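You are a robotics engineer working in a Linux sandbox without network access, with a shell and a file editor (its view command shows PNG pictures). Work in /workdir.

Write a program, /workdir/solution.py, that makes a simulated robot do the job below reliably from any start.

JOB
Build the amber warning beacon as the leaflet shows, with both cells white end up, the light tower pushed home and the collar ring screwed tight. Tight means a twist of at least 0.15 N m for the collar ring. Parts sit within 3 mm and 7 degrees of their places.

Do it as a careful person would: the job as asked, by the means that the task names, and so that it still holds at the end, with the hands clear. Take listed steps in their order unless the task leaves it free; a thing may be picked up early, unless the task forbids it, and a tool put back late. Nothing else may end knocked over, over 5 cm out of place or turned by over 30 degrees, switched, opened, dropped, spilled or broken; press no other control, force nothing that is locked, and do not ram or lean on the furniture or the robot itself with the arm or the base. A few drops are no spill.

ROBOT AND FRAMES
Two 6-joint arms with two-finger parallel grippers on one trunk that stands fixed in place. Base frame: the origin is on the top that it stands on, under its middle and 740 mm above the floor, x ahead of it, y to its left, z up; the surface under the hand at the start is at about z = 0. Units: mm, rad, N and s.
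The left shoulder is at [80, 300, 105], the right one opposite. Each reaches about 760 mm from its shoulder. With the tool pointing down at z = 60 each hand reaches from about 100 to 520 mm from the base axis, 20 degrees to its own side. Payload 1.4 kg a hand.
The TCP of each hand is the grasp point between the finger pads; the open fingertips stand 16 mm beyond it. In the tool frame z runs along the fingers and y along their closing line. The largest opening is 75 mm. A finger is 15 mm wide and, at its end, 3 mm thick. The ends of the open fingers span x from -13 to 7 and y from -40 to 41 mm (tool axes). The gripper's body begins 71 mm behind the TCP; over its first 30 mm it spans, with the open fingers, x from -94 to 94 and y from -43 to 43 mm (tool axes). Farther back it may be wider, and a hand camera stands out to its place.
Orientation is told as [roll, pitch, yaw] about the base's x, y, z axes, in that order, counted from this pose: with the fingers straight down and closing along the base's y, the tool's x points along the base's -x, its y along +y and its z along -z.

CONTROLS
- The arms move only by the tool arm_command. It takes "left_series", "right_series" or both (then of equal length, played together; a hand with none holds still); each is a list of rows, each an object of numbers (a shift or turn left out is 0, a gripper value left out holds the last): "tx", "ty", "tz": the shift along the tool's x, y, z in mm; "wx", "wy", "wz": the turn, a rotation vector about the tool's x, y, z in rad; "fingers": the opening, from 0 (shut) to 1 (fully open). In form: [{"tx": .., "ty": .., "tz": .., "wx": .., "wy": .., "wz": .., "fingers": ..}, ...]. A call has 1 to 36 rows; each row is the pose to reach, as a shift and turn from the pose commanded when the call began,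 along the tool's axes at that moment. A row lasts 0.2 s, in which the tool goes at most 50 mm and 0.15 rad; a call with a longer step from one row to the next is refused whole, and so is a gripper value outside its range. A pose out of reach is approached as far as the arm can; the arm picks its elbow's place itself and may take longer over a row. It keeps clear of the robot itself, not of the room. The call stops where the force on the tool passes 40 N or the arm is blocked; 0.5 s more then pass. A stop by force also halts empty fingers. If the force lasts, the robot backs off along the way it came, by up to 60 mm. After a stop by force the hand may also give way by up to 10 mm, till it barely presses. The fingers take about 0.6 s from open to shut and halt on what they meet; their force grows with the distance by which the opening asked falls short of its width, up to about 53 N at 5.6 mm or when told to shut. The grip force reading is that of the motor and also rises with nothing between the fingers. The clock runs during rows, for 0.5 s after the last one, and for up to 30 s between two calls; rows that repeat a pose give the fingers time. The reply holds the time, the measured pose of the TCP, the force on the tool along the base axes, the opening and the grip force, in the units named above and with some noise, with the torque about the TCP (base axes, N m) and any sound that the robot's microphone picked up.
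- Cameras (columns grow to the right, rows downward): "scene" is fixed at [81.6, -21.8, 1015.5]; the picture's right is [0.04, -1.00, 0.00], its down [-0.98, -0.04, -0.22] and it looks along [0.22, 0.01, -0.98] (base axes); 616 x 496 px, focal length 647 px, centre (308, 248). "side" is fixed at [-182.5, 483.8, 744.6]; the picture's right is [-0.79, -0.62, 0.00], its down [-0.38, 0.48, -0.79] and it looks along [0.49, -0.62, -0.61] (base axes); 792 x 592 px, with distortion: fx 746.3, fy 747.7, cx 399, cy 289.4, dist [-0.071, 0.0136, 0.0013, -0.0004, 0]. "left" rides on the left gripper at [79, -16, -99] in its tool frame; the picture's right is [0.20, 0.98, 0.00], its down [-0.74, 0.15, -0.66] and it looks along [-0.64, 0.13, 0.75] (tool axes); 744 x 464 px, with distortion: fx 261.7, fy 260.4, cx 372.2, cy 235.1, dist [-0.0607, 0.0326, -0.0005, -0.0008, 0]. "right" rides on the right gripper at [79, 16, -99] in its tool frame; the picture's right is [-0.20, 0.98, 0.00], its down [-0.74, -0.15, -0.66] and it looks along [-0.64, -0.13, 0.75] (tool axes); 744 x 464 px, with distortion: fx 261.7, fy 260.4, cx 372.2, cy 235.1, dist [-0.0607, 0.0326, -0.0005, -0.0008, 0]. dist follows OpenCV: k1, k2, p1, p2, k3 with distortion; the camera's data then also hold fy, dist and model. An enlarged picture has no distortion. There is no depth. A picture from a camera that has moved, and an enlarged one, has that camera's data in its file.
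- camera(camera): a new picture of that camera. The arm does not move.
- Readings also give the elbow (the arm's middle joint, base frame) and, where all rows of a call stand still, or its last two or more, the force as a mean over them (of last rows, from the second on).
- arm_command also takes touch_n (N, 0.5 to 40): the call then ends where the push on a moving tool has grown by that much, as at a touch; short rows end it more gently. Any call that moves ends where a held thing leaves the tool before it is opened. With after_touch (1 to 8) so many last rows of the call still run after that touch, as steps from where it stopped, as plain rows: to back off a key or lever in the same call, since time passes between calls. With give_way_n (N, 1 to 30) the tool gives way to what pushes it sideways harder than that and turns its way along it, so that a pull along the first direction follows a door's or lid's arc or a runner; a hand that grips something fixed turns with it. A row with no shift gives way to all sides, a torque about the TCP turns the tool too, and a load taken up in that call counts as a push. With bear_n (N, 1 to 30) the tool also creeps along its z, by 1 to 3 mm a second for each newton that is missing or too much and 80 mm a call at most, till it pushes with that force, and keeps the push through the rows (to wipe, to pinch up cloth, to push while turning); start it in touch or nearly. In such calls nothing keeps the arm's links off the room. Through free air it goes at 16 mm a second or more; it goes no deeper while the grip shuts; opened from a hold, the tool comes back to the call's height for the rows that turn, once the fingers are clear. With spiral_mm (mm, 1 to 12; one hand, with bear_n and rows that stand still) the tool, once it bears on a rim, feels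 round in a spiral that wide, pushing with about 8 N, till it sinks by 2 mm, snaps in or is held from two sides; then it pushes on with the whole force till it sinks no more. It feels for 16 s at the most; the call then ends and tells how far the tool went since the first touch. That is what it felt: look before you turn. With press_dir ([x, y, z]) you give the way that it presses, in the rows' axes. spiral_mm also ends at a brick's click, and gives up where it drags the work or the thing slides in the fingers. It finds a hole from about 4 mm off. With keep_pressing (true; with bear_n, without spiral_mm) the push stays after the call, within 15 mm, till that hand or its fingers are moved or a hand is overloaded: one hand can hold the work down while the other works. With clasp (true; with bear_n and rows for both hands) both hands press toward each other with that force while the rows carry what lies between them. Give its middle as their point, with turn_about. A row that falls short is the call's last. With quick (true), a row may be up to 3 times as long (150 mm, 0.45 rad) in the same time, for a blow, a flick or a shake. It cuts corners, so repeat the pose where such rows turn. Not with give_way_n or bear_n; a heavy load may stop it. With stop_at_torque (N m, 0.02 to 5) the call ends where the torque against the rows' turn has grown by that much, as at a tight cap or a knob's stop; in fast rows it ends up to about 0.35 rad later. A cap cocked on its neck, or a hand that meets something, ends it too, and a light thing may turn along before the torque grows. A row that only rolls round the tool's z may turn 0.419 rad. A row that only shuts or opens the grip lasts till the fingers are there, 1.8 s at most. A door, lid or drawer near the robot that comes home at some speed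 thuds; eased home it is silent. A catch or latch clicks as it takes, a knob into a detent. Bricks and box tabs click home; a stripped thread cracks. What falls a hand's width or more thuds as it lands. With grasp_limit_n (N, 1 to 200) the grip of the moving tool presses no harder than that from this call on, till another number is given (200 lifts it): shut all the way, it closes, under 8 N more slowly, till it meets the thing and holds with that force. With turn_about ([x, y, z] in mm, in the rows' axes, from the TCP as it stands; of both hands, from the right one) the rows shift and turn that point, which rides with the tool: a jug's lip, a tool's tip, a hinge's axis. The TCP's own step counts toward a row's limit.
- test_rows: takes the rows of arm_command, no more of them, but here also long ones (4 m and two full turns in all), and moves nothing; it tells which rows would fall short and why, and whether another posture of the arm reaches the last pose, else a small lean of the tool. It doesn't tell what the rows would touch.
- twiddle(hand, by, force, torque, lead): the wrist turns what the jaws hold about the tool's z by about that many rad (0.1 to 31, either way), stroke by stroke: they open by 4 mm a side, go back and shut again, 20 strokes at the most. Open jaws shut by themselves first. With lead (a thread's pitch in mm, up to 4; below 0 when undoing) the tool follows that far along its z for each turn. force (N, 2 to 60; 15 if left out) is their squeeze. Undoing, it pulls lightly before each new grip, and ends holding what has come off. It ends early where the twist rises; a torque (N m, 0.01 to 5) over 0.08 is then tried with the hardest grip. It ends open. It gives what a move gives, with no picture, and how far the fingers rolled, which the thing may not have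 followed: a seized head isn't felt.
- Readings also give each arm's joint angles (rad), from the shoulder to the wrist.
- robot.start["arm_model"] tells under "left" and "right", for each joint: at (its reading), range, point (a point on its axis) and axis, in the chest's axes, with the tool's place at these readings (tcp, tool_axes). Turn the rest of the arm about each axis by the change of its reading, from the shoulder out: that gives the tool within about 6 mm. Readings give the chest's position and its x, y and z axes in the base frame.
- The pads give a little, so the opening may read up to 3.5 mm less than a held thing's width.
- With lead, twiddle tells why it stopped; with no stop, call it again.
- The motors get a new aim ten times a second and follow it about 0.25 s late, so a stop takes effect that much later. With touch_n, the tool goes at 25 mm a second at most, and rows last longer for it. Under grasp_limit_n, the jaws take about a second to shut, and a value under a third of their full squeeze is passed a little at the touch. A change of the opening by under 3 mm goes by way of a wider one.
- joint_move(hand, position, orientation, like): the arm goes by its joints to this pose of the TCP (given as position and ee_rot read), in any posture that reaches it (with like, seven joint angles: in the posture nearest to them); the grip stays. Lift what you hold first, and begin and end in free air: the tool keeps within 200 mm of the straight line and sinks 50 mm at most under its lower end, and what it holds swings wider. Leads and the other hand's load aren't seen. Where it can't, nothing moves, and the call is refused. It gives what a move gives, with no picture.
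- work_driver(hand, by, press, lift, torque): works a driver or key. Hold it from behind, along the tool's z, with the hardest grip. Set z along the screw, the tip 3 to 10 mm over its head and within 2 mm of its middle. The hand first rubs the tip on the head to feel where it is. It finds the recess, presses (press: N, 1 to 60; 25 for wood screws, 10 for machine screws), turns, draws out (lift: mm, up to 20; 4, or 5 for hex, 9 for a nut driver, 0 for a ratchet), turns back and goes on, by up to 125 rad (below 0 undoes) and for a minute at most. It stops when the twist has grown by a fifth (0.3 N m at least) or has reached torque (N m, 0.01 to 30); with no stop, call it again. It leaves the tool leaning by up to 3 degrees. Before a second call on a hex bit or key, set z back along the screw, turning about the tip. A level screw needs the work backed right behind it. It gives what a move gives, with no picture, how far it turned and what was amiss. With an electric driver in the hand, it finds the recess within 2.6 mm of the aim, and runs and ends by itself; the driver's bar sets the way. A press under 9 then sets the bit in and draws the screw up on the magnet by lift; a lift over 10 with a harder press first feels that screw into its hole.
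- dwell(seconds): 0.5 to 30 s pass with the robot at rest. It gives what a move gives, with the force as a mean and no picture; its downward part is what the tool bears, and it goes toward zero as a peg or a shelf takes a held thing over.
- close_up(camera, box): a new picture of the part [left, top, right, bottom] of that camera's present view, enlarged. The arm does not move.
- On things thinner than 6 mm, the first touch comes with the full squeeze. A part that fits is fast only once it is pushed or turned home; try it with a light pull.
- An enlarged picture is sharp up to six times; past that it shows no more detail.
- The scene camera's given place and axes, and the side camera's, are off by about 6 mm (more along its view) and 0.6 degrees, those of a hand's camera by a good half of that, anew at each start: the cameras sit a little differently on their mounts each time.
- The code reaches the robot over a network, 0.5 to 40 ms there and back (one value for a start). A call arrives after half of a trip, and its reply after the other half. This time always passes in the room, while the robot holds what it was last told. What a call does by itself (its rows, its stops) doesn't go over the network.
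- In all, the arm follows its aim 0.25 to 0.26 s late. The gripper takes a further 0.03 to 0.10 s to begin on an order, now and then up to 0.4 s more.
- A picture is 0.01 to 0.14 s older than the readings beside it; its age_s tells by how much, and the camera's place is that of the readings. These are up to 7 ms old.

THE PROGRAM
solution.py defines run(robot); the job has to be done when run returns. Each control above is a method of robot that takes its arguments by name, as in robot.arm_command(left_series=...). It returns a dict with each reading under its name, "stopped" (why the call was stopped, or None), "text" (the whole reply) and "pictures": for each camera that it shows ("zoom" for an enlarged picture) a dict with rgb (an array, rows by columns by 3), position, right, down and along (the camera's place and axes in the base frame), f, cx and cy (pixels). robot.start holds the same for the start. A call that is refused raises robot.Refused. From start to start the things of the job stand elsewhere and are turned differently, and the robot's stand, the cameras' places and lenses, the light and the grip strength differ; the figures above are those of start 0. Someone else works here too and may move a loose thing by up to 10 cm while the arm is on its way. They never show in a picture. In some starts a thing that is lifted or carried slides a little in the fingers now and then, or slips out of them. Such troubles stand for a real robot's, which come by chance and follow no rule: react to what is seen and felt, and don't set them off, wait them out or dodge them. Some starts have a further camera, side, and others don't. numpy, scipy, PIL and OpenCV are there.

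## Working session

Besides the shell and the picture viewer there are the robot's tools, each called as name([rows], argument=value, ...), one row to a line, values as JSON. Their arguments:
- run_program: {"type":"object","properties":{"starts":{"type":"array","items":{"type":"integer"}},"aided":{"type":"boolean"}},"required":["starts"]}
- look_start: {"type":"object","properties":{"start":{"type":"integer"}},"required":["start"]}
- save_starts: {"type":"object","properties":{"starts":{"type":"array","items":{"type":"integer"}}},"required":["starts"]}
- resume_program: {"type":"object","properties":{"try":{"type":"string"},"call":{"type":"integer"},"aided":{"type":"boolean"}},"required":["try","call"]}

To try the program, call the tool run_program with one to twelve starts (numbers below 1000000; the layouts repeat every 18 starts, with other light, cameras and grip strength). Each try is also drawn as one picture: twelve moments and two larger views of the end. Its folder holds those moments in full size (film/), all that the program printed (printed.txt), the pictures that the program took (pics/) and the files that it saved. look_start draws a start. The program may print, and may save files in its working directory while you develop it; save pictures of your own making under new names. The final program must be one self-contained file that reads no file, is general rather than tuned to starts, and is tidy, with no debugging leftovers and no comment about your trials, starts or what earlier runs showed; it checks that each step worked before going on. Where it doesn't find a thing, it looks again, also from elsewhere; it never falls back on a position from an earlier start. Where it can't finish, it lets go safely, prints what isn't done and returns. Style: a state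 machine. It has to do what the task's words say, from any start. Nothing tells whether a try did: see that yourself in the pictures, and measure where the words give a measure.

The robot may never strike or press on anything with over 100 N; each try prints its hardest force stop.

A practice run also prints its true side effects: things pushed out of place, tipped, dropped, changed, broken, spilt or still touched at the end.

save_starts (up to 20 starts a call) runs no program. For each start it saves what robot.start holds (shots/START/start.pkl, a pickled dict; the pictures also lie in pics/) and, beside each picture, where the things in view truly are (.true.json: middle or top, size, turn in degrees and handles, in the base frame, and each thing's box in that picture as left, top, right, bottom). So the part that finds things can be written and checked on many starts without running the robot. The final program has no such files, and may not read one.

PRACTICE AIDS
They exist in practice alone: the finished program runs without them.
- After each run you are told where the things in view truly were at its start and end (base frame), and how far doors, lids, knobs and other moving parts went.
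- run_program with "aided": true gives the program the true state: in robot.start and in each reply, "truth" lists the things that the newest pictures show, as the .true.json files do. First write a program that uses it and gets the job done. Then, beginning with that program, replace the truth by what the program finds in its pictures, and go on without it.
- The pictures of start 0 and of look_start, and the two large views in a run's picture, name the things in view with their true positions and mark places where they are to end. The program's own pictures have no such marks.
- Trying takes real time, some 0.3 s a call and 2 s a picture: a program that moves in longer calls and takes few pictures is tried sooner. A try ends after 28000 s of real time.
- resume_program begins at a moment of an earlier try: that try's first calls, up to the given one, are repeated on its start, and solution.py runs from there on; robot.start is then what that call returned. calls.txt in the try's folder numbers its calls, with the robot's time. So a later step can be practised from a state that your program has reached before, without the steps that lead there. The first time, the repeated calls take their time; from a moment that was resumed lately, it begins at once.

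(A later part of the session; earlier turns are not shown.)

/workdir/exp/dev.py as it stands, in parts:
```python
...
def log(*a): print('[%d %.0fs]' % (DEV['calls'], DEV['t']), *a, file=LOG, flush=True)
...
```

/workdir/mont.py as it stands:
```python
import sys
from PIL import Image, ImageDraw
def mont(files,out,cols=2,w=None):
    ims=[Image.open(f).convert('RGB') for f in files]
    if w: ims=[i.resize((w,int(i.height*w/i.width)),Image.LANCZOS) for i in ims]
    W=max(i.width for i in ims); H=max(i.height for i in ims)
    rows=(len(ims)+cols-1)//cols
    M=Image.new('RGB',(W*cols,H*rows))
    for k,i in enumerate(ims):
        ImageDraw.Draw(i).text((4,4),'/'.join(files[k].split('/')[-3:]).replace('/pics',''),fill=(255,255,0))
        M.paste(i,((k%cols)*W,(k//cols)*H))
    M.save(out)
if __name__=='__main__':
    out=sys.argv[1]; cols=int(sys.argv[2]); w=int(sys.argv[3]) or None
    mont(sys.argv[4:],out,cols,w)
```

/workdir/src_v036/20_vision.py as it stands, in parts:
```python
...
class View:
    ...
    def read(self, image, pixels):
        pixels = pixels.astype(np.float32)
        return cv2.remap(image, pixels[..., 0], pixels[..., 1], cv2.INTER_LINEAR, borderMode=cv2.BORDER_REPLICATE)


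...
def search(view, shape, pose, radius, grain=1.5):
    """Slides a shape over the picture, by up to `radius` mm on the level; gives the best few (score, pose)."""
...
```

```bash
cd /workdir && awk -F'[][ ]' '$2>=308 && $2<=425' runs/036_start146/log.txt | grep -v 'arm r [12] .* F .* w 5[34]\.' | cut -c1-210 | head -120; ls runs/036_start146/my | sed -n '60,200p' | tr '\n' ' '
```

```text
[308 461s] look base q 0.80 n 199 moved [-0.3  -1.31  0.67] [0.1 0.1 1.2] sd [2.2 2.2 1.4] -> [ 309.  -336.2    0.7] yaw 22.7 tilt 0.2
[308 461s] look tower q 0.85 n 119 moved [0.75 1.15 0.7 ] [-1.7  4.5 -0.3] sd [1. 1. 2.] -> [ 309.9 -335.2   79. ] yaw 22.4 tilt 4.9
[308 461s] STATE 308 fetch
[308 461s] == FETCH seal
[308 461s] DIRECT seal
[308 461s] direct => (np.float64(0.1), ('right', 0, 'skew 0', 8.2, False)) cpu 0.6
[308 461s] PICK right seal 
[309 464s]    arm r 8  F [-0.6, 0.1, 0.5] T [-0.02, -0.01, 0.0] w 64.0 0.1  
[310 464s] look seal q 0.99 n 143 moved [ 0.51 -1.2  -0.91] [-0.2  0.3  0. ] sd [1.6 1.6 1.4] -> [ 300.8 -229.7   24. ] yaw 1.8 tilt 0.4
[311 466s]    arm r 1  F [-1.7, 0.9, -0.2] T [-0.03, -0.02, -0.02] w 64.0 0.1  
[312 466s]    arm r 2  F [-0.7, 0.1, 0.1] T [0.04, 0.0, 0.0] w 64.0 0.0  
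[313 466s] look seal q 0.99 n 142 moved [-0.06  0.43 -0.89] [-0.1  0.2  0. ] sd [1.5 1.5 1.4] -> [ 300.4 -228.7   24. ] yaw -1.6 tilt 0.3
[314 468s]    arm r 3  F [-0.5, 0.7, 0.9] T [-0.07, -0.03, 0.05] w 64.0 0.1  
[315 469s]    arm r 1  F [0.8, 0.1, 2.0] T [-0.03, -0.02, 0.02] w 64.0 0.0  
[316 470s]    arm r 1  F [-0.9, 0.0, 1.0] T [-0.02, -0.02, 0.05] w 64.0 0.1  
[317 470s]    arm r 1  F [0.2, -0.2, 1.5] T [-0.03, 0.01, 0.09] w 64.0 0.0  
[318 471s]    arm r 1  F [0.4, 0.2, 1.6] T [-0.06, 0.0, 0.03] w 64.0 0.1  
[319 472s]    arm r 1  F [-1.5, -0.7, -0.2] T [0.0, -0.05, 0.02] w 64.0 0.1  
[320 472s] look seal q 1.00 n 138 moved [-0.78 -0.51 -0.76] [-0.3  0.3  0. ] sd [1.5 1.5 1.4] -> [ 299.6 -229.5   24. ] yaw -2.2 tilt 0.5
[322 474s]    arm r 1  F [0.8, 0.7, -0.4] T [0.0, 0.0, 0.04] w 49.4 3.2  
[323 475s]    arm r 2  F [-0.1, -0.1, 0.8] T [0.01, 0.05, 0.02] w 49.4 3.1  
[325 478s]    arm r 1  F [0.0, -0.8, 0.7] T [-0.02, -0.02, 0.01] w 49.0 14.3  
[326 480s]    arm r 2  F [-0.5, 0.4, -0.3] T [0.01, -0.02, 0.01] w 49.4 3.9  
[328 486s]    arm r 1  F [0.1, -0.6, 0.3] T [0.0, -0.02, -0.02] w 49.6 1.0  
[329 487s]    arm r 2  F [-0.2, 0.3, 0.9] T [0.02, -0.03, 0.01] w 49.6 1.2  
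[331 489s]    arm r 1  F [-0.6, -0.6, 0.5] T [-0.01, -0.01, 0.02] w 49.4 5.0  
[332 490s]    arm r 2  F [-1.0, -0.7, 0.1] T [0.02, -0.04, 0.01] w 49.4 4.7  
[334 497s]    arm r 1  F [-1.2, 0.6, 0.5] T [0.01, -0.02, 0.03] w 49.6 1.4  
[335 498s]    arm r 2  F [-1.0, -0.7, 0.2] T [0.0, -0.02, -0.01] w 49.6 1.2  
[337 504s]    arm r 1  F [0.5, 0.3, 0.8] T [0.0, 0.0, 0.01] w 49.6 0.4  
[338 505s]    arm r 2  F [0.8, 1.0, -0.2] T [0.0, -0.02, 0.02] w 49.6 0.1  
[340 507s]    arm r 1  F [1.9, -0.7, 0.8] T [0.04, 0.0, 0.0] w 49.4 4.3  
[341 508s]    arm r 2  F [0.6, 0.1, 1.5] T [-0.02, -0.02, 0.02] w 49.4 3.9  
[343 514s]    arm r 1  F [0.4, 1.3, 0.5] T [0.02, 0.01, -0.02] w 49.6 1.4  
[344 515s]    arm r 2  F [0.3, 0.4, 1.4] T [0.03, 0.01, 0.03] w 49.6 1.2  
[346 517s]    arm r 1  F [0.9, -0.2, 0.8] T [0.01, 0.01, 0.01] w 49.4 4.6  
[347 518s]    arm r 2  F [1.4, -0.3, 1.8] T [0.01, -0.02, 0.0] w 49.4 4.9  
[349 525s]    arm r 1  F [0.1, 0.0, 1.1] T [0.01, 0.02, -0.03] w 49.6 1.3  
[350 526s]    arm r 2  F [1.1, 0.2, 1.5] T [0.02, -0.01, 0.0] w 49.6 0.9  
[352 528s]    arm r 1  F [0.0, 0.5, 0.5] T [0.03, 0.01, -0.01] w 49.6 2.7  
[353 529s]    arm r 2  F [-0.2, 0.3, 1.0] T [0.01, 0.0, 0.02] w 49.6 2.9  
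[354 530s]    arm r 1  F [0.1, -0.4, 1.0] T [-0.01, 0.03, -0.01] w 49.2 0.4 stopped in row 1 (right hand): the held thing left the tool; the commanded pose is now the measured one stopped in row 1 (right hand):
[355 531s]    arm r 1  F [1.5, 0.3, -0.2] T [0.0, -0.02, -0.03] w 49.0 0.0  
[356 531s] look seal q 0.07 n 11 moved [ 2.08 -2.58 -0.46] [-0.6  0.8  0. ] sd [2.4 0.8 2.5] -> [ 299.2 -232.    60.3] yaw -2.7 tilt 1.9
[356 531s] look seal q 0.10 n 16 moved [-2.39  2.   -1.07] [-14.8 -11.8  -0.2] sd [4. 4. 4.] -> [ 296.8 -230.    59.3] yaw -3.3 tilt 18.7
[357 531s] look seal q 0.20 n 33 moved [-17.56   2.14   0.07] [-0.1 16.1 -0. ] sd [5.6 5.1 2.7] -> [ 279.5 -227.3   60.9] yaw -2.7 tilt 16.9
[357 531s] look seal q 0.28 n 45 moved [-1.8   2.67 -0.76] [-2.1  1.8  0.6] sd [4. 4. 4.] -> [ 277.7 -224.6   60.1] yaw -2.4 tilt 18.9
[357 531s] !! SETBACK fetch the seal is not where it was expected | must_see:1750 < pick:1814 < g:2379 < carry_out:2201
[357 531s] == RECOVER seal
[358 531s] look seal q 0.07 n 11 moved [ 2.81 -2.86 -0.44] [-0.3 12.5  0. ] sd [3.2 2.2 2.5] -> [ 299.9 -232.3   60.3] yaw -2.7 tilt 13.4
[358 531s] look seal q 0.16 n 25 moved [-13.47  -3.47  -1.49] [-12.8  14.7  -0. ] sd [4. 4. 4.] -> [ 286.4 -235.7   58.9] yaw -4.1 tilt 31.1
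[360 535s] == MEASURE seal
[360 535s] INSPECT seal
[361 536s]    arm r 2  F [-1.0, 0.1, -0.6] T [-0.01, -0.01, 0.03] w 75.0 0.0  
[362 536s] look seal q 0.99 n 139 moved [ 0.55  0.8  -0.36] [-0.1  0.   0. ] sd [12.2 12.1  1.5] -> [ 297.4 -228.8   24.6] yaw -2.7 tilt 0.1
[362 536s] look seal q 0.00 n 0 moved [0. 0. 0.] [0. 0. 0.] sd [12.2 12.1  1.5] -> [ 296.9 -229.6    0. ] yaw -2.7 tilt 0.0
[362 536s] look seal q 0.43 n 49 moved [2.9  1.26 1.16] [ 0.   0.2 -0. ] sd [12.2 12.1  1.5] -> [ 299.8 -228.3   16.7] yaw -2.7 tilt 0.2
[362 536s] STATE 362 fetch
[362 536s] == FETCH seal
[362 536s] DIRECT seal
[362 536s] direct => (np.float64(0.32), ('right', 0, 'skew 0', 8.2, False)) cpu 0.6
[362 536s] PICK right seal 
[363 539s]    arm r 7  F [-1.1, -1.1, -0.2] T [-0.05, -0.01, -0.01] w 64.0 0.1  
[364 539s] look seal q 0.98 n 136 moved [ 0.52 -0.12 -0.53] [-0.4  0.2  0. ] sd [1.6 1.6 1.5] -> [ 297.9 -228.9   24.4] yaw -3.4 tilt 0.5
[365 541s]    arm r 2  F [0.3, -0.5, 0.3] T [0.0, 0.01, 0.0] w 64.0 0.1  
[366 541s] look seal q 0.99 n 140 moved [ 0.18  0.27 -0.69] [-0.2  0.1  0. ] sd [1.5 1.5 1.4] -> [ 297.8 -228.6   24.2] yaw -4.3 tilt 0.3
[367 542s]    arm r 3  F [-1.4, -1.0, -0.7] T [0.01, 0.02, -0.03] w 64.0 0.1  
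[368 543s]    arm r 1  F [-2.2, 0.2, 0.3] T [0.0, -0.07, -0.01] w 64.0 0.0  
[369 543s] look seal q 1.00 n 138 moved [ 0.76 -1.24 -0.69] [-0.1  0.1 -0. ] sd [1.5 1.5 1.4] -> [ 298.4 -230.    24.2] yaw -4.5 tilt 0.3
[371 545s]    arm r 1  F [0.4, 0.8, 0.6] T [0.01, 0.02, -0.02] w 49.0 0.2  
[372 546s]    arm r 2  F [0.4, -0.6, 0.7] T [0.01, 0.02, -0.01] w 49.0 0.1  
[374 548s]    arm r 1  F [-0.1, 0.4, 0.3] T [-0.01, -0.02, 0.01] w 49.0 0.0  
[375 549s]    arm r 2  F [-1.0, -0.3, 0.8] T [0.01, 0.01, 0.04] w 49.0 0.2  
[377 551s]    arm r 1  F [1.0, -0.7, 1.3] T [0.0, 0.03, 0.0] w 48.8 0.2  
[378 552s]    arm r 2  F [0.3, -0.4, 0.8] T [-0.01, 0.02, 0.02] w 48.8 0.1  
[380 554s]    arm r 1  F [-0.9, -0.2, 0.5] T [-0.01, 0.03, -0.01] w 48.8 0.0  
[381 555s]    arm r 2  F [0.5, -0.5, -0.2] T [-0.02, 0.0, -0.04] w 48.8 0.0  
[383 557s]    arm r 1  F [1.2, 0.1, 0.0] T [-0.01, 0.01, -0.01] w 48.8 0.0  
[384 558s]    arm r 2  F [0.1, -0.3, 1.5] T [-0.01, 0.01, 0.02] w 48.8 0.1  
[386 559s]    arm r 1  F [0.1, 0.0, 0.9] T [0.03, 0.01, 0.0] w 48.8 4.8  
[387 560s]    arm r 2  F [0.7, -0.2, 1.8] T [0.02, 0.02, 0.0] w 48.8 5.2  
[389 562s]    arm r 1  F [-0.7, -0.4, -0.3] T [-0.03, 0.01, -0.02] w 48.8 0.3  
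[390 563s]    arm r 2  F [0.5, 1.0, 0.4] T [0.02, -0.02, 0.01] w 48.8 0.6  
[392 570s]    arm r 1  F [-0.1, 0.1, 1.0] T [0.03, 0.01, -0.02] w 48.8 0.1  
[393 571s]    arm r 2  F [0.0, -0.9, 0.4] T [-0.01, -0.04, 0.04] w 48.8 0.6  
[395 572s]    arm r 1  F [0.7, 0.3, 1.1] T [-0.03, -0.03, -0.02] w 48.8 4.8  
[396 573s]    arm r 2  F [0.1, -0.7, 1.6] T [0.0, -0.03, 0.01] w 48.8 5.1  
[398 575s]    arm r 1  F [-0.4, -0.6, 0.2] T [0.01, -0.02, 0.01] w 48.8 1.0  
[399 576s]    arm r 2  F [-0.8, 0.3, 1.5] T [-0.01, -0.03, 0.01] w 48.8 0.6  
[401 578s]    arm r 1  F [-0.2, -0.9, 0.9] T [0.01, 0.02, -0.01] w 48.8 5.1  
[402 579s]    arm r 2  F [-0.3, -0.2, 1.3] T [-0.01, 0.03, -0.01] w 48.8 5.3  
[404 581s]    arm r 1  F [-0.6, -0.9, -0.5] T [0.01, -0.02, -0.01] w 48.8 0.9  
[405 582s]    arm r 2  F [0.1, -0.6, 0.1] T [-0.02, -0.01, 0.02] w 48.8 0.8  
[407 584s]    arm r 1  F [-0.7, 0.3, -0.1] T [0.03, 0.0, -0.03] w 48.8 3.0  
[408 585s]    arm r 2  F [0.3, 0.0, 0.4] T [-0.01, -0.03, -0.01] w 48.8 3.3  
[409 586s]    arm r 1  F [0.3, 0.5, 0.1] T [-0.02, 0.0, 0.0] w 48.2 0.1 stopped in row 1 (right hand): the held thing left the tool; the commanded pose is now the measured one stopped in row 1 (right hand): the
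[410 587s]    arm r 1  F [0.9, 1.4, -0.2] T [0.03, 0.03, 0.04] w 48.4 0.6  
[411 587s] look seal q 0.31 n 50 moved [-1.94 -0.5  -2.03] [ 0.7 -0.1 -0. ] sd [1.5 2.1 2.5] -> [ 298.4 -230.2   59.8] yaw -4.2 tilt 0.2
[411 587s] look seal q 0.49 n 76 moved [ 2.56  1.39 -4.13] [ 2.4 -3.6  0. ] sd [4. 4. 4.] -> [ 301.  -228.8   55.7] yaw -4.2 tilt 4.5
[412 587s] look seal q 0.48 n 76 moved [ 0.5   0.98 -6.59] [ 3.8 -3.1  0. ] sd [5.2 5.4 2.7] -> [ 300.9 -228.7   55.2] yaw -4.2 tilt 4.6
[412 587s] look seal q 0.85 n 133 moved [ 0.91  0.87 -4.78] [-3.7  3.5 -0.3] sd [4. 4. 4.] -> [ 301.8 -227.8   50.5] yaw -4.5 tilt 0.5
[412 587s] STATE 412 fit
[412 587s] == FIT seal
[412 587s] INSERT right seal 8.2
[413 592s]    arm r 12  F [-0.2, -0.5, 1.2] T [-0.01, 0.02, 0.01] w 48.2 0.2  
[413 592s] ALIGN right seal 68 1.5
[414 592s] look base q 0.84 n 202 moved [0.53 0.24 0.3 ] [ 0.1 -0.1  0.1] sd [1.6 1.6 1.4] -> [ 309.8 -335.6    0.3] yaw 22.3 tilt 0.2
[414 592s] look seal q 0.06 n 9 moved [4.68 4.85 0.13] [ 0.8 -2.  -0. ] sd [2.3 1.1 2.5] -> [ 315.4 -331.7  115.9] yaw -37.6 tilt 2.4
[414 592s] look seal q 0.06 n 9 moved [-0.09  0.22 -0.14] [-1.6 -0.3 -0.1] sd [4. 4. 4.] -> [ 315.3 -331.4  115.7] yaw -37.7 tilt 2.4
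[415 592s] look base q 0.87 n 209 moved [1.12 0.12 0.38] [ 0.1 -0.2 -0.3] sd [5.2 5.2 1.8] -> [ 310.6 -335.6    0.4] yaw 21.8 tilt 0.2
[415 592s] look seal q 0.06 n 10 moved [1.08 2.66 0.26] [-0.5  0.8  0. ] sd [5.5 5.1 2.7] -> [ 311.8 -333.9  116. ] yaw -37.6 tilt 0.7
[415 592s] look seal q 0.07 n 11 moved [-0.2   0.38 -0.29] [-2.9 -0.1  0. ] sd [4. 4. 4.] -> [ 311.6 -333.5  115.7] yaw -37.6 tilt 3.1
[415 592s] !! SETBACK fit the seal is not where it was expected | must_see:1750 < target:1875 < target:2435 < align:1881
[415 592s] == RECOVER seal
[416 592s] look seal q 0.06 n 10 moved [-2.24  3.01 -0.04] [-0.4 12.5  0. ] sd [3.1 2.3 2.5] -> [ 308.4 -333.5  115.7] yaw -37.6 tilt 12.4
[416 592s] look seal q 0.09 n 12 moved [-2.76 11.95  0.07] [15.5 15.1 -0.9] sd [4. 4. 4.] -> [ 305.6 -321.6  115.8] yaw -36.8 tilt 31.6
[418 600s] STATE 418 check
[418 600s] == CHECK seal
[418 600s] INSPECT base seal
[419 601s]    arm r 6  F [-0.9, -0.5, 0.5] T [-0.03, -0.01, 0.0] w 75.0 0.0  
246_base_board.jpg 248_base_board.jpg 250_base_board.jpg 256_base_board.jpg 258_tower.jpg 261_tower.jpg 263_tower.jpg 267_tower.jpg 269_tower.jpg 275_tower.jpg 278_tower.jpg 281_tower.jpg 286_tower.jpg 290_tower.jpg 292_base_board_tower.jpg 294_base_board_tower.jpg 296_base_board_tower.jpg 308_base_tower.jpg 310_seal.jpg 313_seal.jpg 320_seal.jpg 356_seal.jpg 357_seal.jpg 358_seal.jpg 362_seal.jpg 364_seal.jpg 366_seal.jpg 369_seal.jpg 411_seal.jpg 412_seal.jpg 414_base_seal.jpg 415_base_seal.jpg 416_seal.jpg 420_base_seal.jpg 422_base_seal.jpg 424_base_seal.jpg 437_seal.jpg 439_seal.jpg 442_seal.jpg 445_seal.jpg 493_seal.jpg 495_base_seal.jpg 496_base_seal.jpg 497_seal.jpg 501_base_seal.jpg 503_base_seal.jpg 505_base_seal.jpg 518_seal.jpg 520_seal.jpg 521_seal.jpg 524_seal.jpg 531_seal.jpg 
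```

```bash
cd /workdir && M=runs/036_start146/my; python mont.py pics/m1.png 3 500 $M/356_seal.jpg $M/369_seal.jpg $M/411_seal.jpg $M/412_seal.jpg $M/414_base_seal.jpg $M/437_seal.jpg $M/493_seal.jpg $M/518_seal.jpg $M/531_seal.jpg; awk -F'[][ ]' '$2>=484 && $2<=495' runs/036_start146/log.txt | cut -c1-190
```

```text
[484 675s]    arm r 2  F [0.7, -0.3, 0.0] T [0.01, 0.02, -0.02] w 48.8 4.9  
[485 676s]    arm r 2  F [1.0, 0.3, 0.4] T [-0.02, -0.02, 0.02] w 54.8 0.1  
[486 682s]    arm r 1  F [0.6, -0.1, 0.0] T [-0.02, -0.01, -0.01] w 48.8 0.6  
[487 683s]    arm r 2  F [0.9, -0.1, -0.2] T [0.01, 0.0, 0.0] w 48.8 1.1  
[488 684s]    arm r 2  F [-0.1, 0.7, 0.3] T [0.03, -0.01, -0.01] w 54.0 0.0  
[489 685s]    arm r 1  F [0.4, -0.2, 0.7] T [0.0, -0.03, 0.01] w 48.0 55.5  
[490 685s]    arm r 2  F [1.1, -0.1, 0.7] T [0.05, -0.02, 0.01] w 48.8 2.8 stopped in row 1 (right hand): the held thing left the tool; the commanded pose is now the measured one stopped in 
[491 686s]    arm r 1  F [0.4, 0.6, -0.8] T [0.03, 0.03, -0.02] w 48.4 0.4 stopped in row 1 (right hand): the held thing left the tool; the commanded pose is now the measured one stopped in 
[492 687s]    arm r 1  F [-0.6, 0.5, -1.8] T [-0.01, -0.04, 0.03] w 48.4 0.4  
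[493 687s] look seal q 0.84 n 132 moved [-0.51 -0.88 -5.65] [ 0.3  0.1 -0. ] sd [1.4 2.1 2.5] -> [ 296.1 -228.4   52.9] yaw -3.1 tilt 0.7
[493 687s] STATE 493 fit
[493 687s] == FIT seal
[493 687s] INSERT right seal 8.2
[494 692s]    arm r 21  F [0.2, -0.2, 1.6] T [0.0, 0.0, 0.0] w 48.2 0.0  heard: thud
[494 692s] ALIGN right seal 68 1.5
[495 692s] look base q 0.82 n 192 moved [-0.14 -0.    0.16] [-0.2 -0.  -0.2] sd [1.5 1.5 1.4] -> [ 309.6 -335.8    0.2] yaw 21.8 tilt 0.0
[495 692s] look seal q 0.03 n 4 moved [ 3.37 -2.73 -0.46] [-1.1 -1.4 -0. ] sd [2.  1.6 2.5] -> [ 314.2 -338.   115.6] yaw -97.7 tilt 1.8
[495 692s] look seal q 0.04 n 5 moved [ 6.4   4.95 -0.22] [ 12.4 -12.9  -0. ] sd [4. 4. 4.] -> [ 320.6 -333.1  115.4] yaw -98.0 tilt 18.7
```

View /workdir/pics/m1.png

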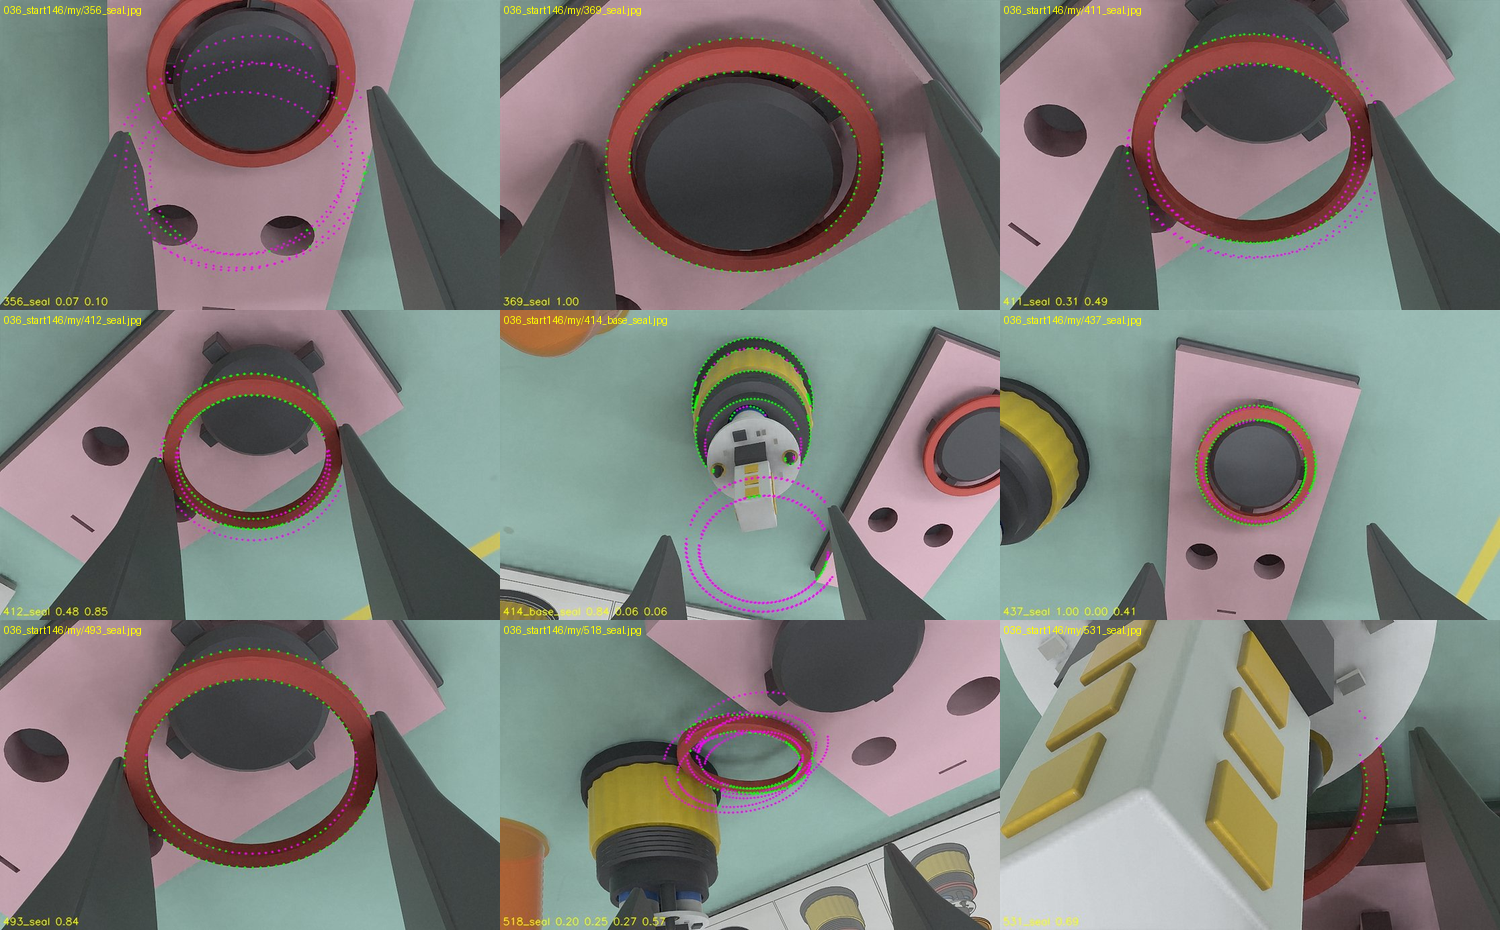

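```bash
cd /workdir && cat > exp/a16.py <<'E'
import re,glob,sys
for d in sorted(glob.glob('/workdir/runs/%s_start*'%sys.argv[1])):
    L=open(d+'/log.txt').read().split('\n')
    for i,l in enumerate(L):
        if 'PICK right seal' in l:
            j=i+1
            while j<len(L) and not re.search(r'\] (==|!!)',L[j]): j+=1
            seg=L[i:j]; 
            k=max([n for n,s in enumerate(seg) if 'look seal' in s and n+1<len(seg) and 'arm r 2' in seg[n+1] and re.search(r'w 5[34]',seg[n+1])],default=None)
            if k is None: print(d[-12:],'no close'); continue
            arms=[s for s in seg[k:] if 'arm r' in s]
            n=len([s for s in arms if re.search(r'arm r 2 .* w 5[3-5]',s)])
            last=max(m for m,s in enumerate(arms) if re.search(r'arm r 2 .* w 5[3-5]',s))
            f=lambda s: ' '.join(re.search(r' w (\S+) (\S+)',s).groups())+(' LEFT' if 'left the tool' in s else '')
            looks=[re.search(r'q (\S+) n \d+ moved (\[.*?\]) (\[.*?\])',s).groups() for s in seg[k+1:] if 'look seal' in s]
            print(d[-12:],l.split(']')[0][1:],'tries',n,'|',' / '.join(f(s) for s in arms[last+1:]),'|',max(looks) if looks else '','|',L[j][:60].split('] ')[1])
E
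for r in 029 033 035 036; do python exp/a16.py $r; done
```

```text
s/029_start0 246 333s tries 1 | 49.2 6.1 / 48.5 1.9 LEFT |  | !! SETBACK fetch the right hand ran into somethin
s/029_start0 302 384s tries 1 | 48.8 4.5 / 48.2 1.9 LEFT |  | !! SETBACK fetch the right hand ran into somethin
033_start109 227 305s tries 1 | 49.0 2.4 / 49.0 2.6 / 48.6 0.6 | ('0.69', '[ 0.41  0.63 -2.08]', '[ 3.1  2.2 -0. ]') | == FIT seal
036_start146 308 461s tries 11 | 49.6 2.7 / 49.6 2.9 / 49.2 0.4 LEFT / 49.0 0.0 | ('0.28', '[-1.8   2.67 -0.76]', '[-2.1  1.8  0.6]') | !! SETBACK fetch the seal is not where it was exp
036_start146 362 536s tries 13 | 48.8 3.0 / 48.8 3.3 / 48.2 0.1 LEFT / 48.4 0.6 | ('0.85', '[ 0.91  0.87 -4.78]', '[-3.7  3.5 -0.3]') | == FIT seal
036_start146 437 620s tries 15 | 48.0 55.5 / 48.8 2.8 LEFT / 48.4 0.4 LEFT / 48.4 0.4 | ('0.84', '[-0.51 -0.88 -5.65]', '[ 0.3  0.1 -0. ]') | == FIT seal
036_start146 no close
036_start147 324 452s tries 8 | 48.3 53.4 / 48.6 2.7 LEFT / 48.0 0.2 LEFT / 48.3 2.3 | ('0.83', '[ 0.98  1.33 -2.4 ]', '[ 1.4 -0.9 -0. ]') | == FIT seal
036_start147 381 520s tries 7 | 48.9 2.4 / 48.9 2.6 / 48.6 0.1 | ('0.37', '[-6.26  0.86 -1.91]', '[-1.7  1.5 -0.4]') | !! SETBACK fetch the seal is not where it was exp
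036_start147 422 563s tries 12 | 48.6 2.6 / 48.6 2.3 / 48.3 1.0 LEFT / 48.3 0.9 | ('0.87', '[-0.62 -0.51 -4.17]', '[ 2.5 -0.6 -0. ]') | == FIT seal
036_start148 178 268s tries 11 | 48.3 57.7 / 48.6 3.1 LEFT / 47.9 0.0 | ('0.31', '[-1.2   7.26 -3.75]', '[-10.2  -0.   -0.5]') | !! SETBACK fetch the seal is not where it was exp
036_start148 226 330s tries 13 | 48.6 2.2 LEFT / 48.6 2.2 / 48.6 1.0 | ('0.76', '[ 0.05 -0.93 -2.61]', '[ 0.6 -0.6  0. ]') | == FIT seal
036_start149 258 367s tries 2 | 49.3 15.5 / 49.5 2.7 LEFT / 49.0 0.3 LEFT / 49.1 1.1 | ('0.84', '[ 1.14  1.07 -5.05]', '[-1.8  4.3 -0.3]') | == FIT seal
036_start151 232 342s tries 9 | 49.4 1.0 / 49.4 1.5 / 49.4 0.7 | ('0.79', '[ 0.2   0.37 -2.97]', '[ 0.2 -0.3  0. ]') | == FIT seal
```

```bash
cd /workdir && cat src/30_arm.py; cat exp/e6.py
```

```text
# ---------------------------------------------------------------- the arms

TOOL_DOWN = np.diag([-1.0, 1.0, -1.0])
UPPER_ARM, FOREARM, WRIST, HAND = 264.0, np.array([-60.0, 0, 245.0]), 74.0, np.array([44.0, 0, 166.2])
FULL_OPENING, FINGERTIP, MAX_ROWS, NO_LIMIT, MAX_LAG = 75.0, 16.0, 36, 200, 0.03
STIFFNESS = np.array([80.0, 80.0, 80.0, 10.0, 10.0, 10.0])
# Along a finger: z, the x of its slanting back edge, and its thickness. Its straight front edge is at x = 7.
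FINGER_Z = np.array([-76, -62, -52, -45, -33, -10, 16.0])
FINGER_BACK = np.array([-96, -94, -64, -56, -45, -27.5, -4.7])
FINGER_THICKNESS = np.array([27, 27, 24.5, 21.6, 16.7, 7.3, 2.9])
PEDESTAL = Tube(48, 0, 140)
# How far an arm may be off: six joint zeros, a shift and turn of its foot, a shift and turn of its tool.
ARM_ERRORS = np.r_[[3 * DEG] * 6, [15.0] * 3, [1.2 * DEG] * 3, [1.5] * 3, [0.4 * DEG] * 3]


class Fingers:
    """Both fingers at one opening, as a solid in the tool frame, grown by `margin`."""

    def __init__(self, opening, margin):
        self.opening, self.margin = opening, margin

    def distance(self, points):
        x, y, z = points[..., 0], np.abs(points[..., 1]) - self.opening / 2, points[..., 2]
        return np.max([x - 7, np.interp(z, FINGER_Z, FINGER_BACK) - x, -y, y - np.interp(z, FINGER_Z, FINGER_THICKNESS),
                       z - FINGERTIP], 0) - self.margin


def finger_shape(opening):
    edges = []
    for k in (-1, 1):
        def at(x, y, z):
            return x, k * (opening / 2 + y), z
        edges += [Line(at(7, 3.22, 14), at(7.2, 7.32, -9.5), "dark", (0, -k, 0)),
                  Line(at(7.2, 8.15, -12.5), at(7.5, 21.6, -45), "dark", (0, -k, 0)),
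                  Line(at(5.5, 0, 15.7), at(-3.2, 0, 15.7), "dark", -UP), Line(at(7, 1, 16), at(7, 1.8, 16), "dark", -UP),
                  Line(at(-6.2, 0, 14.3), at(-31, 0.86, -14), "dark", (1, 0, -0.5))]
    return Shape(edges, [Fingers(opening, -1.5)], np.pi)


@functools.lru_cache(None)
def hand_spheres(opening, side):
    """The gripper and its camera as rows of x, y, z and radius in the tool frame."""
    rows = []
    for z, k in itertools.product((16, 13, 10, 6, 2, -3, -10, -18, -26, -35, -45, -54, -62), (-1, 1)):
        back, thickness = np.interp(z, FINGER_Z, FINGER_BACK), np.interp(z, FINGER_Z, FINGER_THICKNESS)
        for x in np.linspace(back, 7, 2 + int((7 - back) / (3.0 if z > 0 else 9.0))):
            rows += [(x, k * (opening / 2 + y), z, 0) for y in (0, thickness)]
    wide = max(opening / 2 + 13, 30)
    rows += [(x, y, -85, 15) for x in np.linspace(-83, 0, 5) for y in np.linspace(-wide, wide, 5)]
    rows += [(-50, 0, -120, 44), (-44, 0, -160, 38), (87, 17 if side == "right" else -17, -108, 21)]
    rows += [(x, 0, -122, 16) for x in (5, 30, 55)]
    return np.array(rows, float)


def cross_matrix(v):
    return np.array([[0, -v[2], v[1]], [v[2], 0, -v[0]], [-v[1], v[0], 0]])


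class Arm:
    """One arm. Joint angles are as read; poses are true ones, as far as `errors` is calibrated."""

    def __init__(self, link, side):
        self.link, self.side = link, side
        start = link.reply
        model = start["arm_model"][side]
        self.foot = np.array(start["chest position"]) + [*model["point"][0][:2], 0]
        self.limits = np.array(model["range"])[[0, 1, 3, 4, 5, 6]]
        self.limits[4] -= np.pi / 2
        if side == "left":
            self.limits[0] = -self.limits[0, ::-1]
        self.errors = np.zeros(18)
        self.command, self.lag = self.reading, np.zeros(6)
        self.home = self.idle = self.joints
        self.picture = start["pictures"][side]
        self.mount = self.given_mount = inverse(self.reading) @ camera_pose(self.picture)
        self.held, self.calibrated, self.mount_fixes = None, False, []

    @property
    def reading(self):
        roll, pitch, yaw = self.link.reply[self.side + "_ee_rot"]
        turn = rot([0, 0, yaw]) @ rot([0, pitch, 0]) @ rot([roll, 0, 0])
        return frame(self.link.reply[self.side + "_position"], turn @ TOOL_DOWN)

    @property
    def joints(self):
        return self.solve(self.reading, strict=False)

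    @property
    def opening(self):
        return self.link.reply[self.side + "_width"]

    @property
    def grip_force(self):
        return self.link.reply[self.side + "_gripper_force"]

    @property
    def pose(self):
        return self.pose_at(self.joints)

    @property
    def camera(self):
        return self.pose @ self.mount

    @property
    def handicap(self):
        """What it adds to the cost of a plan to use this arm."""
        return 0.0 if self.calibrated else 3.0

    def outline(self, q):
        """The arm at these joint angles, in a few spheres."""
        hand = hand_spheres(FULL_OPENING, self.side)[::4]
        return np.vstack([np.c_[apply(self.pose_at(q), hand[:, :3]), hand[:, 3] + 5], self.link_spheres(q)])

    def lookout(self, swing, radius):
        """The joint angles at which the hand points down from well above the table."""
        return self.solve(upright(self.foot * [1, 1, 0], swing * DEG) @ frame([radius, 0, 150], TOOL_DOWN))

    def chain(self, q):
        """The ideal arm: its tool pose, and each joint's axis and a point on it."""
        x, y = np.eye(3)[:2]
        base = rot(UP * q[0])
        upper, fore, wrist = (base @ rot(y * angle) for angle in np.cumsum(q[1:4]))
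        tool = wrist @ rot(x * q[4]) @ rot(UP * q[5])
        points = np.cumsum([self.foot, 20 * base[:, 0], UPPER_ARM * upper[:, 2], fore @ FOREARM, WRIST * wrist[:, 2],
                            0 * UP], 0)
        axes = np.array([UP, base[:, 1], base[:, 1], base[:, 1], wrist[:, 0], tool[:, 2]])
        return frame(points[5] + tool @ HAND, tool), axes, points

    def solve(self, pose, strict=True):
        """The ideal arm's joints for a tool pose; None where it is out of reach, if strict."""
        wrist = pose[:3, 3] - pose[:3, :3] @ HAND - self.foot
        swing = np.arctan2(wrist[1], wrist[0])
        local = rot(-UP * swing) @ pose[:3, :3]
        pitch = np.arctan2(local[0, 2], local[2, 2])
        out, high = np.hypot(*wrist[:2]) - 20 - WRIST * np.sin(pitch), wrist[2] - WRIST * np.cos(pitch)
        fore = norm(FOREARM)
        cosine = (out ** 2 + high ** 2 - UPPER_ARM ** 2 - fore ** 2) / (2 * UPPER_ARM * fore)
        if strict and abs(cosine) > 0.93:
            return None
        bend = np.arccos(np.clip(cosine, -1, 1))
        shoulder = np.arctan2(out, high) - np.arctan2(fore * np.sin(bend), UPPER_ARM + fore * np.cos(bend))
        elbow = bend - np.arctan2(FOREARM[0], FOREARM[2])
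        return np.array([swing, shoulder, elbow, wrapped(pitch - shoulder - elbow),
                         np.arcsin(np.clip(-local[1, 2], -1, 1)), np.arctan2(local[1, 0], local[1, 1])])

    def corrections(self):
        foot = nudged(frame(self.foot), self.errors[6:12]) @ frame(-self.foot)
        return foot, nudged(np.eye(4), self.errors[12:])

    def pose_at(self, q):
        foot, tool = self.corrections()
        return foot @ self.chain(q + self.errors[:6])[0] @ tool

    def joints_for(self, pose, margin=0.0):
        """The readings at which the tool truly has this pose, or None where that is beyond the arm."""
        foot, tool = self.corrections()
        true = self.solve(inverse(foot) @ pose @ inverse(tool))
        if true is None:
            return None
        q = true - self.errors[:6]
        return q if min(self.slack(q), self.slack(true)) >= margin else None

    def slack(self, q):
        return min((q - self.limits[:, 0]).min(), (self.limits[:, 1] - q).min())

    def error_jacobian(self, q, point):
        """How a point that rides with the tool is shifted and turned by each of the arm's errors."""
        pose, axes, points = self.chain(q + self.errors[:6])
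        blocks = [np.vstack([np.cross(axes, point - points).T, axes.T])]
        for turn, origin in ((np.eye(3), self.foot), (pose[:3, :3], pose[:3, 3])):
            blocks.append(np.block([[turn, -cross_matrix(point - origin) @ turn], [np.zeros((3, 3)), turn]]))
        return np.hstack(blocks)

    def link_spheres(self, q):
        """The upper arm, the elbow, the forearm and the wrist."""
        _, axes, points = self.chain(q + self.errors[:6])
        points = apply(self.corrections()[0], points)
        centres = [*np.linspace(points[1], points[2], 6)[1:], *np.linspace(points[2], points[3], 6)[1:],
                   (points[3] + points[4]) / 2 - 40 * axes[4], points[4] - 20 * axes[4], points[4] - 58 * axes[4]]
        return np.c_[centres, [42] * 4 + [64] + [42] * 4 + [52] + [42] * 3]

    def own_gap(self, q, opening):
        """The gap between the hand and the arm's own foot and upper arm, if these joint angles were the true ones."""
        pose, _, points = self.chain(q)
        spheres = hand_spheres(round(opening), self.side)
        centres, upper = apply(pose, spheres[:, :3]), np.linspace(points[1], points[2], 6)[1:5]
        to_upper = np.linalg.norm(centres[:, None] - upper, axis=-1).min(1) - 34
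        return float((np.minimum(to_upper, PEDESTAL.distance(centres - self.foot * [1, 1, 0])) - spheres[:, 3]).min())

    def effort(self, a, b, stride, swing):
        """How many rows it takes from one posture to another, at `stride` mm and `swing` rad a row."""
        poses = [self.chain(q)[0] for q in np.linspace(a, b, 5)]
        twists = np.array([twist_to(*pair) for pair in zip(poses, poses[1:])])
        return int(4 * max(np.linalg.norm(twists[:, :3], axis=1).max() / stride,
                           np.linalg.norm(twists[:, 3:], axis=1).max() / swing)) + 1

    @property
    def aim(self):
        """The posture that the arm was last told to take."""
        return self.solve(self.command, strict=False) + self.lag

    def play(self, path, fingers=None, adapt=True, **options):
        """Runs through these joint angles, a row each if it can, and tells why it was stopped, if it was. With
        `adapt`, most of what the arm falls short by is made up for in the next call."""
        path = [q for a, b in zip([self.aim, *path], path) for q in np.linspace(a, b, self.effort(a, b, 46, 0.14) + 1)[1:]]
        for begin in range(0, len(path), MAX_ROWS):
            goals, rows = [self.chain(q - self.lag)[0] for q in path[begin:begin + MAX_ROWS]], []
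            for goal in goals:
                step = inverse(self.command) @ goal
                rows.append(dict(zip(("tx", "ty", "tz", "wx", "wy", "wz"), map(float, (*step[:3, 3], *rotvec(step))))))
                if fingers is not None:
                    rows[-1]["fingers"] = float(np.clip(fingers / FULL_OPENING, 0, 1))
            reply = self.link.call("arm_command", **{self.side + "_series": rows}, **options)
            fell_short = "out of reach" in reply["text"]
            self.command = self.reading if reply["stopped"] or fell_short else goals[-1]
            if reply["stopped"] or "leant on" in reply["text"]:
                return reply["stopped"] or "it leant on something"
            if fell_short and np.abs(self.joints - path[:begin + MAX_ROWS][-1]).max() > 0.04:
                return "it fell short"
        if adapt and not fell_short:
            self.lag = np.clip(self.lag + 0.6 * np.clip(self.joints - path[-1], -0.02, 0.02), -MAX_LAG, MAX_LAG)
        return None

    def sweep(self, waypoints, fingers=None):
        """Moves by the joints through these postures, at an easy pace."""
        path = [self.joints]
        for q in waypoints:
            path += list(np.linspace(path[-1], q, self.effort(path[-1], q, 30, 0.12) + 1)[1:])
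        stopped = self.play(path[1:-1] + [path[-2] * 0.3 + path[-1] * 0.7, path[-1]], fingers)
        if stopped:
            raise Setback(f"the {self.side} arm did not get there: {stopped}")

    def straining(self, q, force, point, torque=0.0):
        """The aim at which the soft joints, held at `q`, push down on `point` and twist about the vertical."""
        _, axes, points = self.chain(q + self.errors[:6])
        levers = apply(inverse(self.corrections()[0]), point) - points
        return q + (np.cross(axes, levers) @ UP * -force / 1000 + axes @ UP * torque) / STIFFNESS

    def push(self, pose, force, point, rows=3):
        """Aims for a pose and, on top of that, pushes down on `point` with `force`."""
        q = self.joints_for(pose)
        if q is None or self.play([self.straining(q, force, point)] * rows, adapt=False):
            raise Setback(f"the {self.side} hand could not push")

    def line(self, goal, step):
        """The postures along a straight way to a pose, `step` mm apart."""
        start = self.pose
        twist = twist_to(start, goal)
        count = int(max(norm(twist[:3]) / step, norm(twist[3:]) / 0.1)) + 1
        path = [self.joints_for(nudged(start, twist * (k + 1) / count)) for k in range(count)]
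        if any(q is None for q in path):
            raise Setback(f"a pose is out of the {self.side} arm's reach")
        return path

    def glide(self, goal, step=12.0, tolerance=None, adapt=True):
        """Goes straight to a pose and, if a tolerance is given, corrects until it is that near. A soft thing that
        gives in the fingers may be reported as lost; the next look tells whether it is."""
        for _ in range(6):
            stopped = self.play(self.line(goal, step), adapt=adapt)
            if stopped and not (self.held and self.held.soft and "left the tool" in stopped):
                raise Setback(f"the {self.side} hand did not get there: {stopped}")
            if not stopped and (tolerance is None or norm(twist_to(self.pose, goal)[:3]) < tolerance):
                return

    def stay(self, rows=1, fingers=None, **options):
        return self.play([self.aim] * rows, fingers, adapt=False, **options)

    def open_to(self, opening):
        """Sets the fingers to an opening and waits for them."""
        for _ in range(3):
            if abs(self.opening - opening) > 1.2:
                self.stay(1, opening, grasp_limit_n=NO_LIMIT)

    def rise(self, height, step=12.0):
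        """Draws the hand straight up, by as much of `height` as the arm can."""
        for share in (1.0, 0.75, 0.5, 0.25):
            goal = shifted(self.pose, UP * height * share)
            if self.joints_for(goal, DEG) is not None:
                return self.glide(goal, step)

    def snap(self, points, pad):
        """An enlarged picture of these points, with `pad` mm to spare around them."""
        wide = View(self.picture, self.camera)
        pixels, spare = wide.project(points), pad * wide.scale(points.mean(0))
        low, high = pixels.min(0) - spare, pixels.max(0) + spare
        size = wide.size * np.clip(((high - low) / wide.size).max(), 1 / 5.9, 1)
        corner = np.clip((low + high - size) / 2, 0, wide.size - size)
        return View(self.link.close_up(self.side, [*corner, *(corner + size)]), self.camera)

    def find_fingers(self):
        """Corrects the camera's place on the hand by where it sees the open fingers."""
        shape, pose = finger_shape(self.opening), self.pose
        view = self.snap(apply(pose, shape.cloud[shape.cloud[:, 2] > -16]), 8)
        spread = np.r_[[5.0] * 3, [0.006] * 3]
        result = fit(view, shape, search(view, shape, pose, 9, 1.0)[0][1], spread, 3.0)
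        result = fit(view, shape, result.pose, spread, 1.0)
        if result.quality > 0.55:
            self.mount_fixes.append(twist_to(self.given_mount, inverse(result.pose) @ self.camera))
            self.mount = nudged(self.given_mount, np.median(self.mount_fixes, 0))


class Link:
    """The way to the robot; keeps the newest readings."""

    def __init__(self, robot):
        self.robot, self.reply, self.sounds = robot, robot.start, []

    def call(self, control, **arguments):
        try:
            reply = getattr(self.robot, control)(**arguments)
        except self.robot.Refused as refusal:
            raise Setback(f"the robot refused a call: {refusal}") from refusal
        self.reply = {**self.reply, **reply}
        self.sounds += [line for line in reply["text"].splitlines() if line.startswith("heard")]
        return reply

    def close_up(self, camera, box):
        return self.call("close_up", camera=camera, box=[int(edge) for edge in box])["pictures"]["zoom"]

    def camera(self, camera):
        return self.call("camera", camera=camera)["pictures"][camera]


PROCS=[('quick',2.3,200),('fast',2.3,200),('slow',2.0,200),('quick',2.3,200),('fast',2.3,200),('mid',2.0,200),('quick',1.5,200),('mid',2.3,200),('fast',1.5,200)]
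POSTURES['seal']=POSTURES['seal'][:1]; HANDLING['seal'].tips=-8.2
def run(robot):
    job=Job(Counting(robot)); H=job.hands; arm=H.arms[0]; seal=job.world.part('seal'); link=H.link
    def true():
        return next(([round(x,1) for x in t['centre']] for t in DEV.get('truth',{}).get('things',[]) if 'seal' in t['name']),None) if isinstance(DEV.get('truth'),dict) else next((t['centre'] for t in DEV.get('truth',[]) if 'seal' in t['name']),None)
    def play(path,**k):
        out=[]
        for _ in range(4):
            s=arm.play(path,**k); out.append('%s z%.1f w%.1f'%('STOP' if s else 'ok',arm.pose[2,3]-z0,arm.opening))
            if not s: break
            path=[q for q in path if arm.pose_at(q)[2,3]>arm.pose[2,3]+0.5] or path[-1:]
        return out
    try:
        job.begin(); T=robot.start['truth']; T=T['things'] if isinstance(T,dict) else T
        for kind,name in (('seal','seal ring'),('base','beacon base'),('lens','amber lens')):
            c=next((t['centre'] for t in T if t['name']==name),None)
            if c: job.world.part(kind).rest(frame([c[0],c[1],25 if kind=='seal' else 0]),ROUGH)
        H.inspect(seal); ask0=48.6
        cost,_,grasp=H.planner.picks(seal,[arm])[0]; home=seal.pose.copy(); log('GRASP',grasp.family,cost)
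        seed=int(os.getcwd().split('start')[-1])
        H.world.travel(arm,shifted(seal.pose@grasp.local,UP*grasp.rise),grasp.opening); arm.open_to(grasp.opening)
        for mode,ask,limit in [PROCS[i] for i in np.random.default_rng(seed).permutation(len(PROCS))]+[(('quick',0,200),('fast',0,15),('mid',0,200),('quick',0,15))[seed%4]]:
            pose,=H.must_see(arm,seal)
            if abs(pose[2,3]-25)>3 or tilt_of(pose)>0.12: log('RES ring is not on its holder',ps(pose)); break
            pose=upright(pose[:3,3],yaw_of(home))
            arm.glide(shifted(pose@grasp.local,UP*4)); pose=upright(H.must_see(arm,seal)[0][:3,3],yaw_of(home))
            arm.glide(pose@grasp.local,step=3,tolerance=0.8); pose,=H.must_see(arm,seal); before=inverse(arm.pose)@pose; z0=arm.pose[2,3]; t0=true()
            w1=[]
            if ask:
                for _ in range(6):
                    arm.stay(2,54.2)
                    if arm.stay(1,ask0): arm.stay(1,ask0)
                    f=link.reply['right_gripper_force']; w1.append((round(ask0,2),arm.opening,f))
                    if abs(f-ask)<1.0: break
                    ask0+=float(np.clip((f-ask)/10,-0.3,0.6))*0.8
            else:
                arm.stay(2,54.2); arm.stay(1,0,grasp_limit_n=limit)
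            w2=(arm.opening,link.reply['right_gripper_force'])
            seal.ride(arm,pose); arm.held=seal; H.grip=seal.local; start=arm.pose
            if mode=='slow': r=play(arm.line(shifted(start,UP*22),2))
            elif mode=='mid': r=play(arm.line(shifted(start,UP*30),8))
            elif mode=='fast': r=play([arm.joints_for(shifted(start,UP*40))]*2)
            else:
                q=arm.joints_for(shifted(start,UP*70)) if arm.joints_for(shifted(start,UP*70)) is not None else arm.joints_for(shifted(start,UP*45))
                step=inverse(arm.command)@arm.chain(q-arm.lag)[0]; row=dict(zip(("tx","ty","tz","wx","wy","wz"),map(float,(*step[:3,3],*rotvec(step)))))
                s=link.call('arm_command',right_series=[row,row],quick=True)['stopped']; arm.command=arm.chain(arm.joints-arm.lag)[0] if s else arm.chain(q-arm.lag)[0]
                r=['%s z%.1f w%.1f'%('STOP' if s else 'ok',arm.pose[2,3]-z0,arm.opening)]
                if s: r+=play([q])
            got,=H.look(arm,seal,astray=6); t1=true(); qual=DEV['views'][0][2].quality
            up=t1 is not None and t1[2]-t0[2]>10
            log('RES',mode,ask,limit,'HELD' if up else 'FAIL','off %.1f depth %.1f'%(before[1,3],16-before[2,3]),w1,w2,r,'q %.2f'%qual,'slid %.1f tilt %.1f'%(arm.pose[2,3]-z0-(t1[2]-t0[2]) if t1 else -99,tilt_of(seal.pose)/DEG),'f',link.reply['right_gripper_force'])
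            if up:
                for h in (18,9,8,7,6):
                    arm.glide(shifted(upright(pose[:3,3],yaw_of(seal.pose)),UP*h)@inverse(seal.local),step=6); H.look(arm,seal)
                play([arm.joints_for(shifted(arm.pose,-UP*k)) for k in (2,4)])
            H.release(arm,64-arm.opening); seal.rest(home,NUDGED*2); seal.margin=0
            arm.glide(shifted(start,UP*12))
    except Exception: log(traceback.format_exc()); print(traceback.format_exc()[-300:])
```

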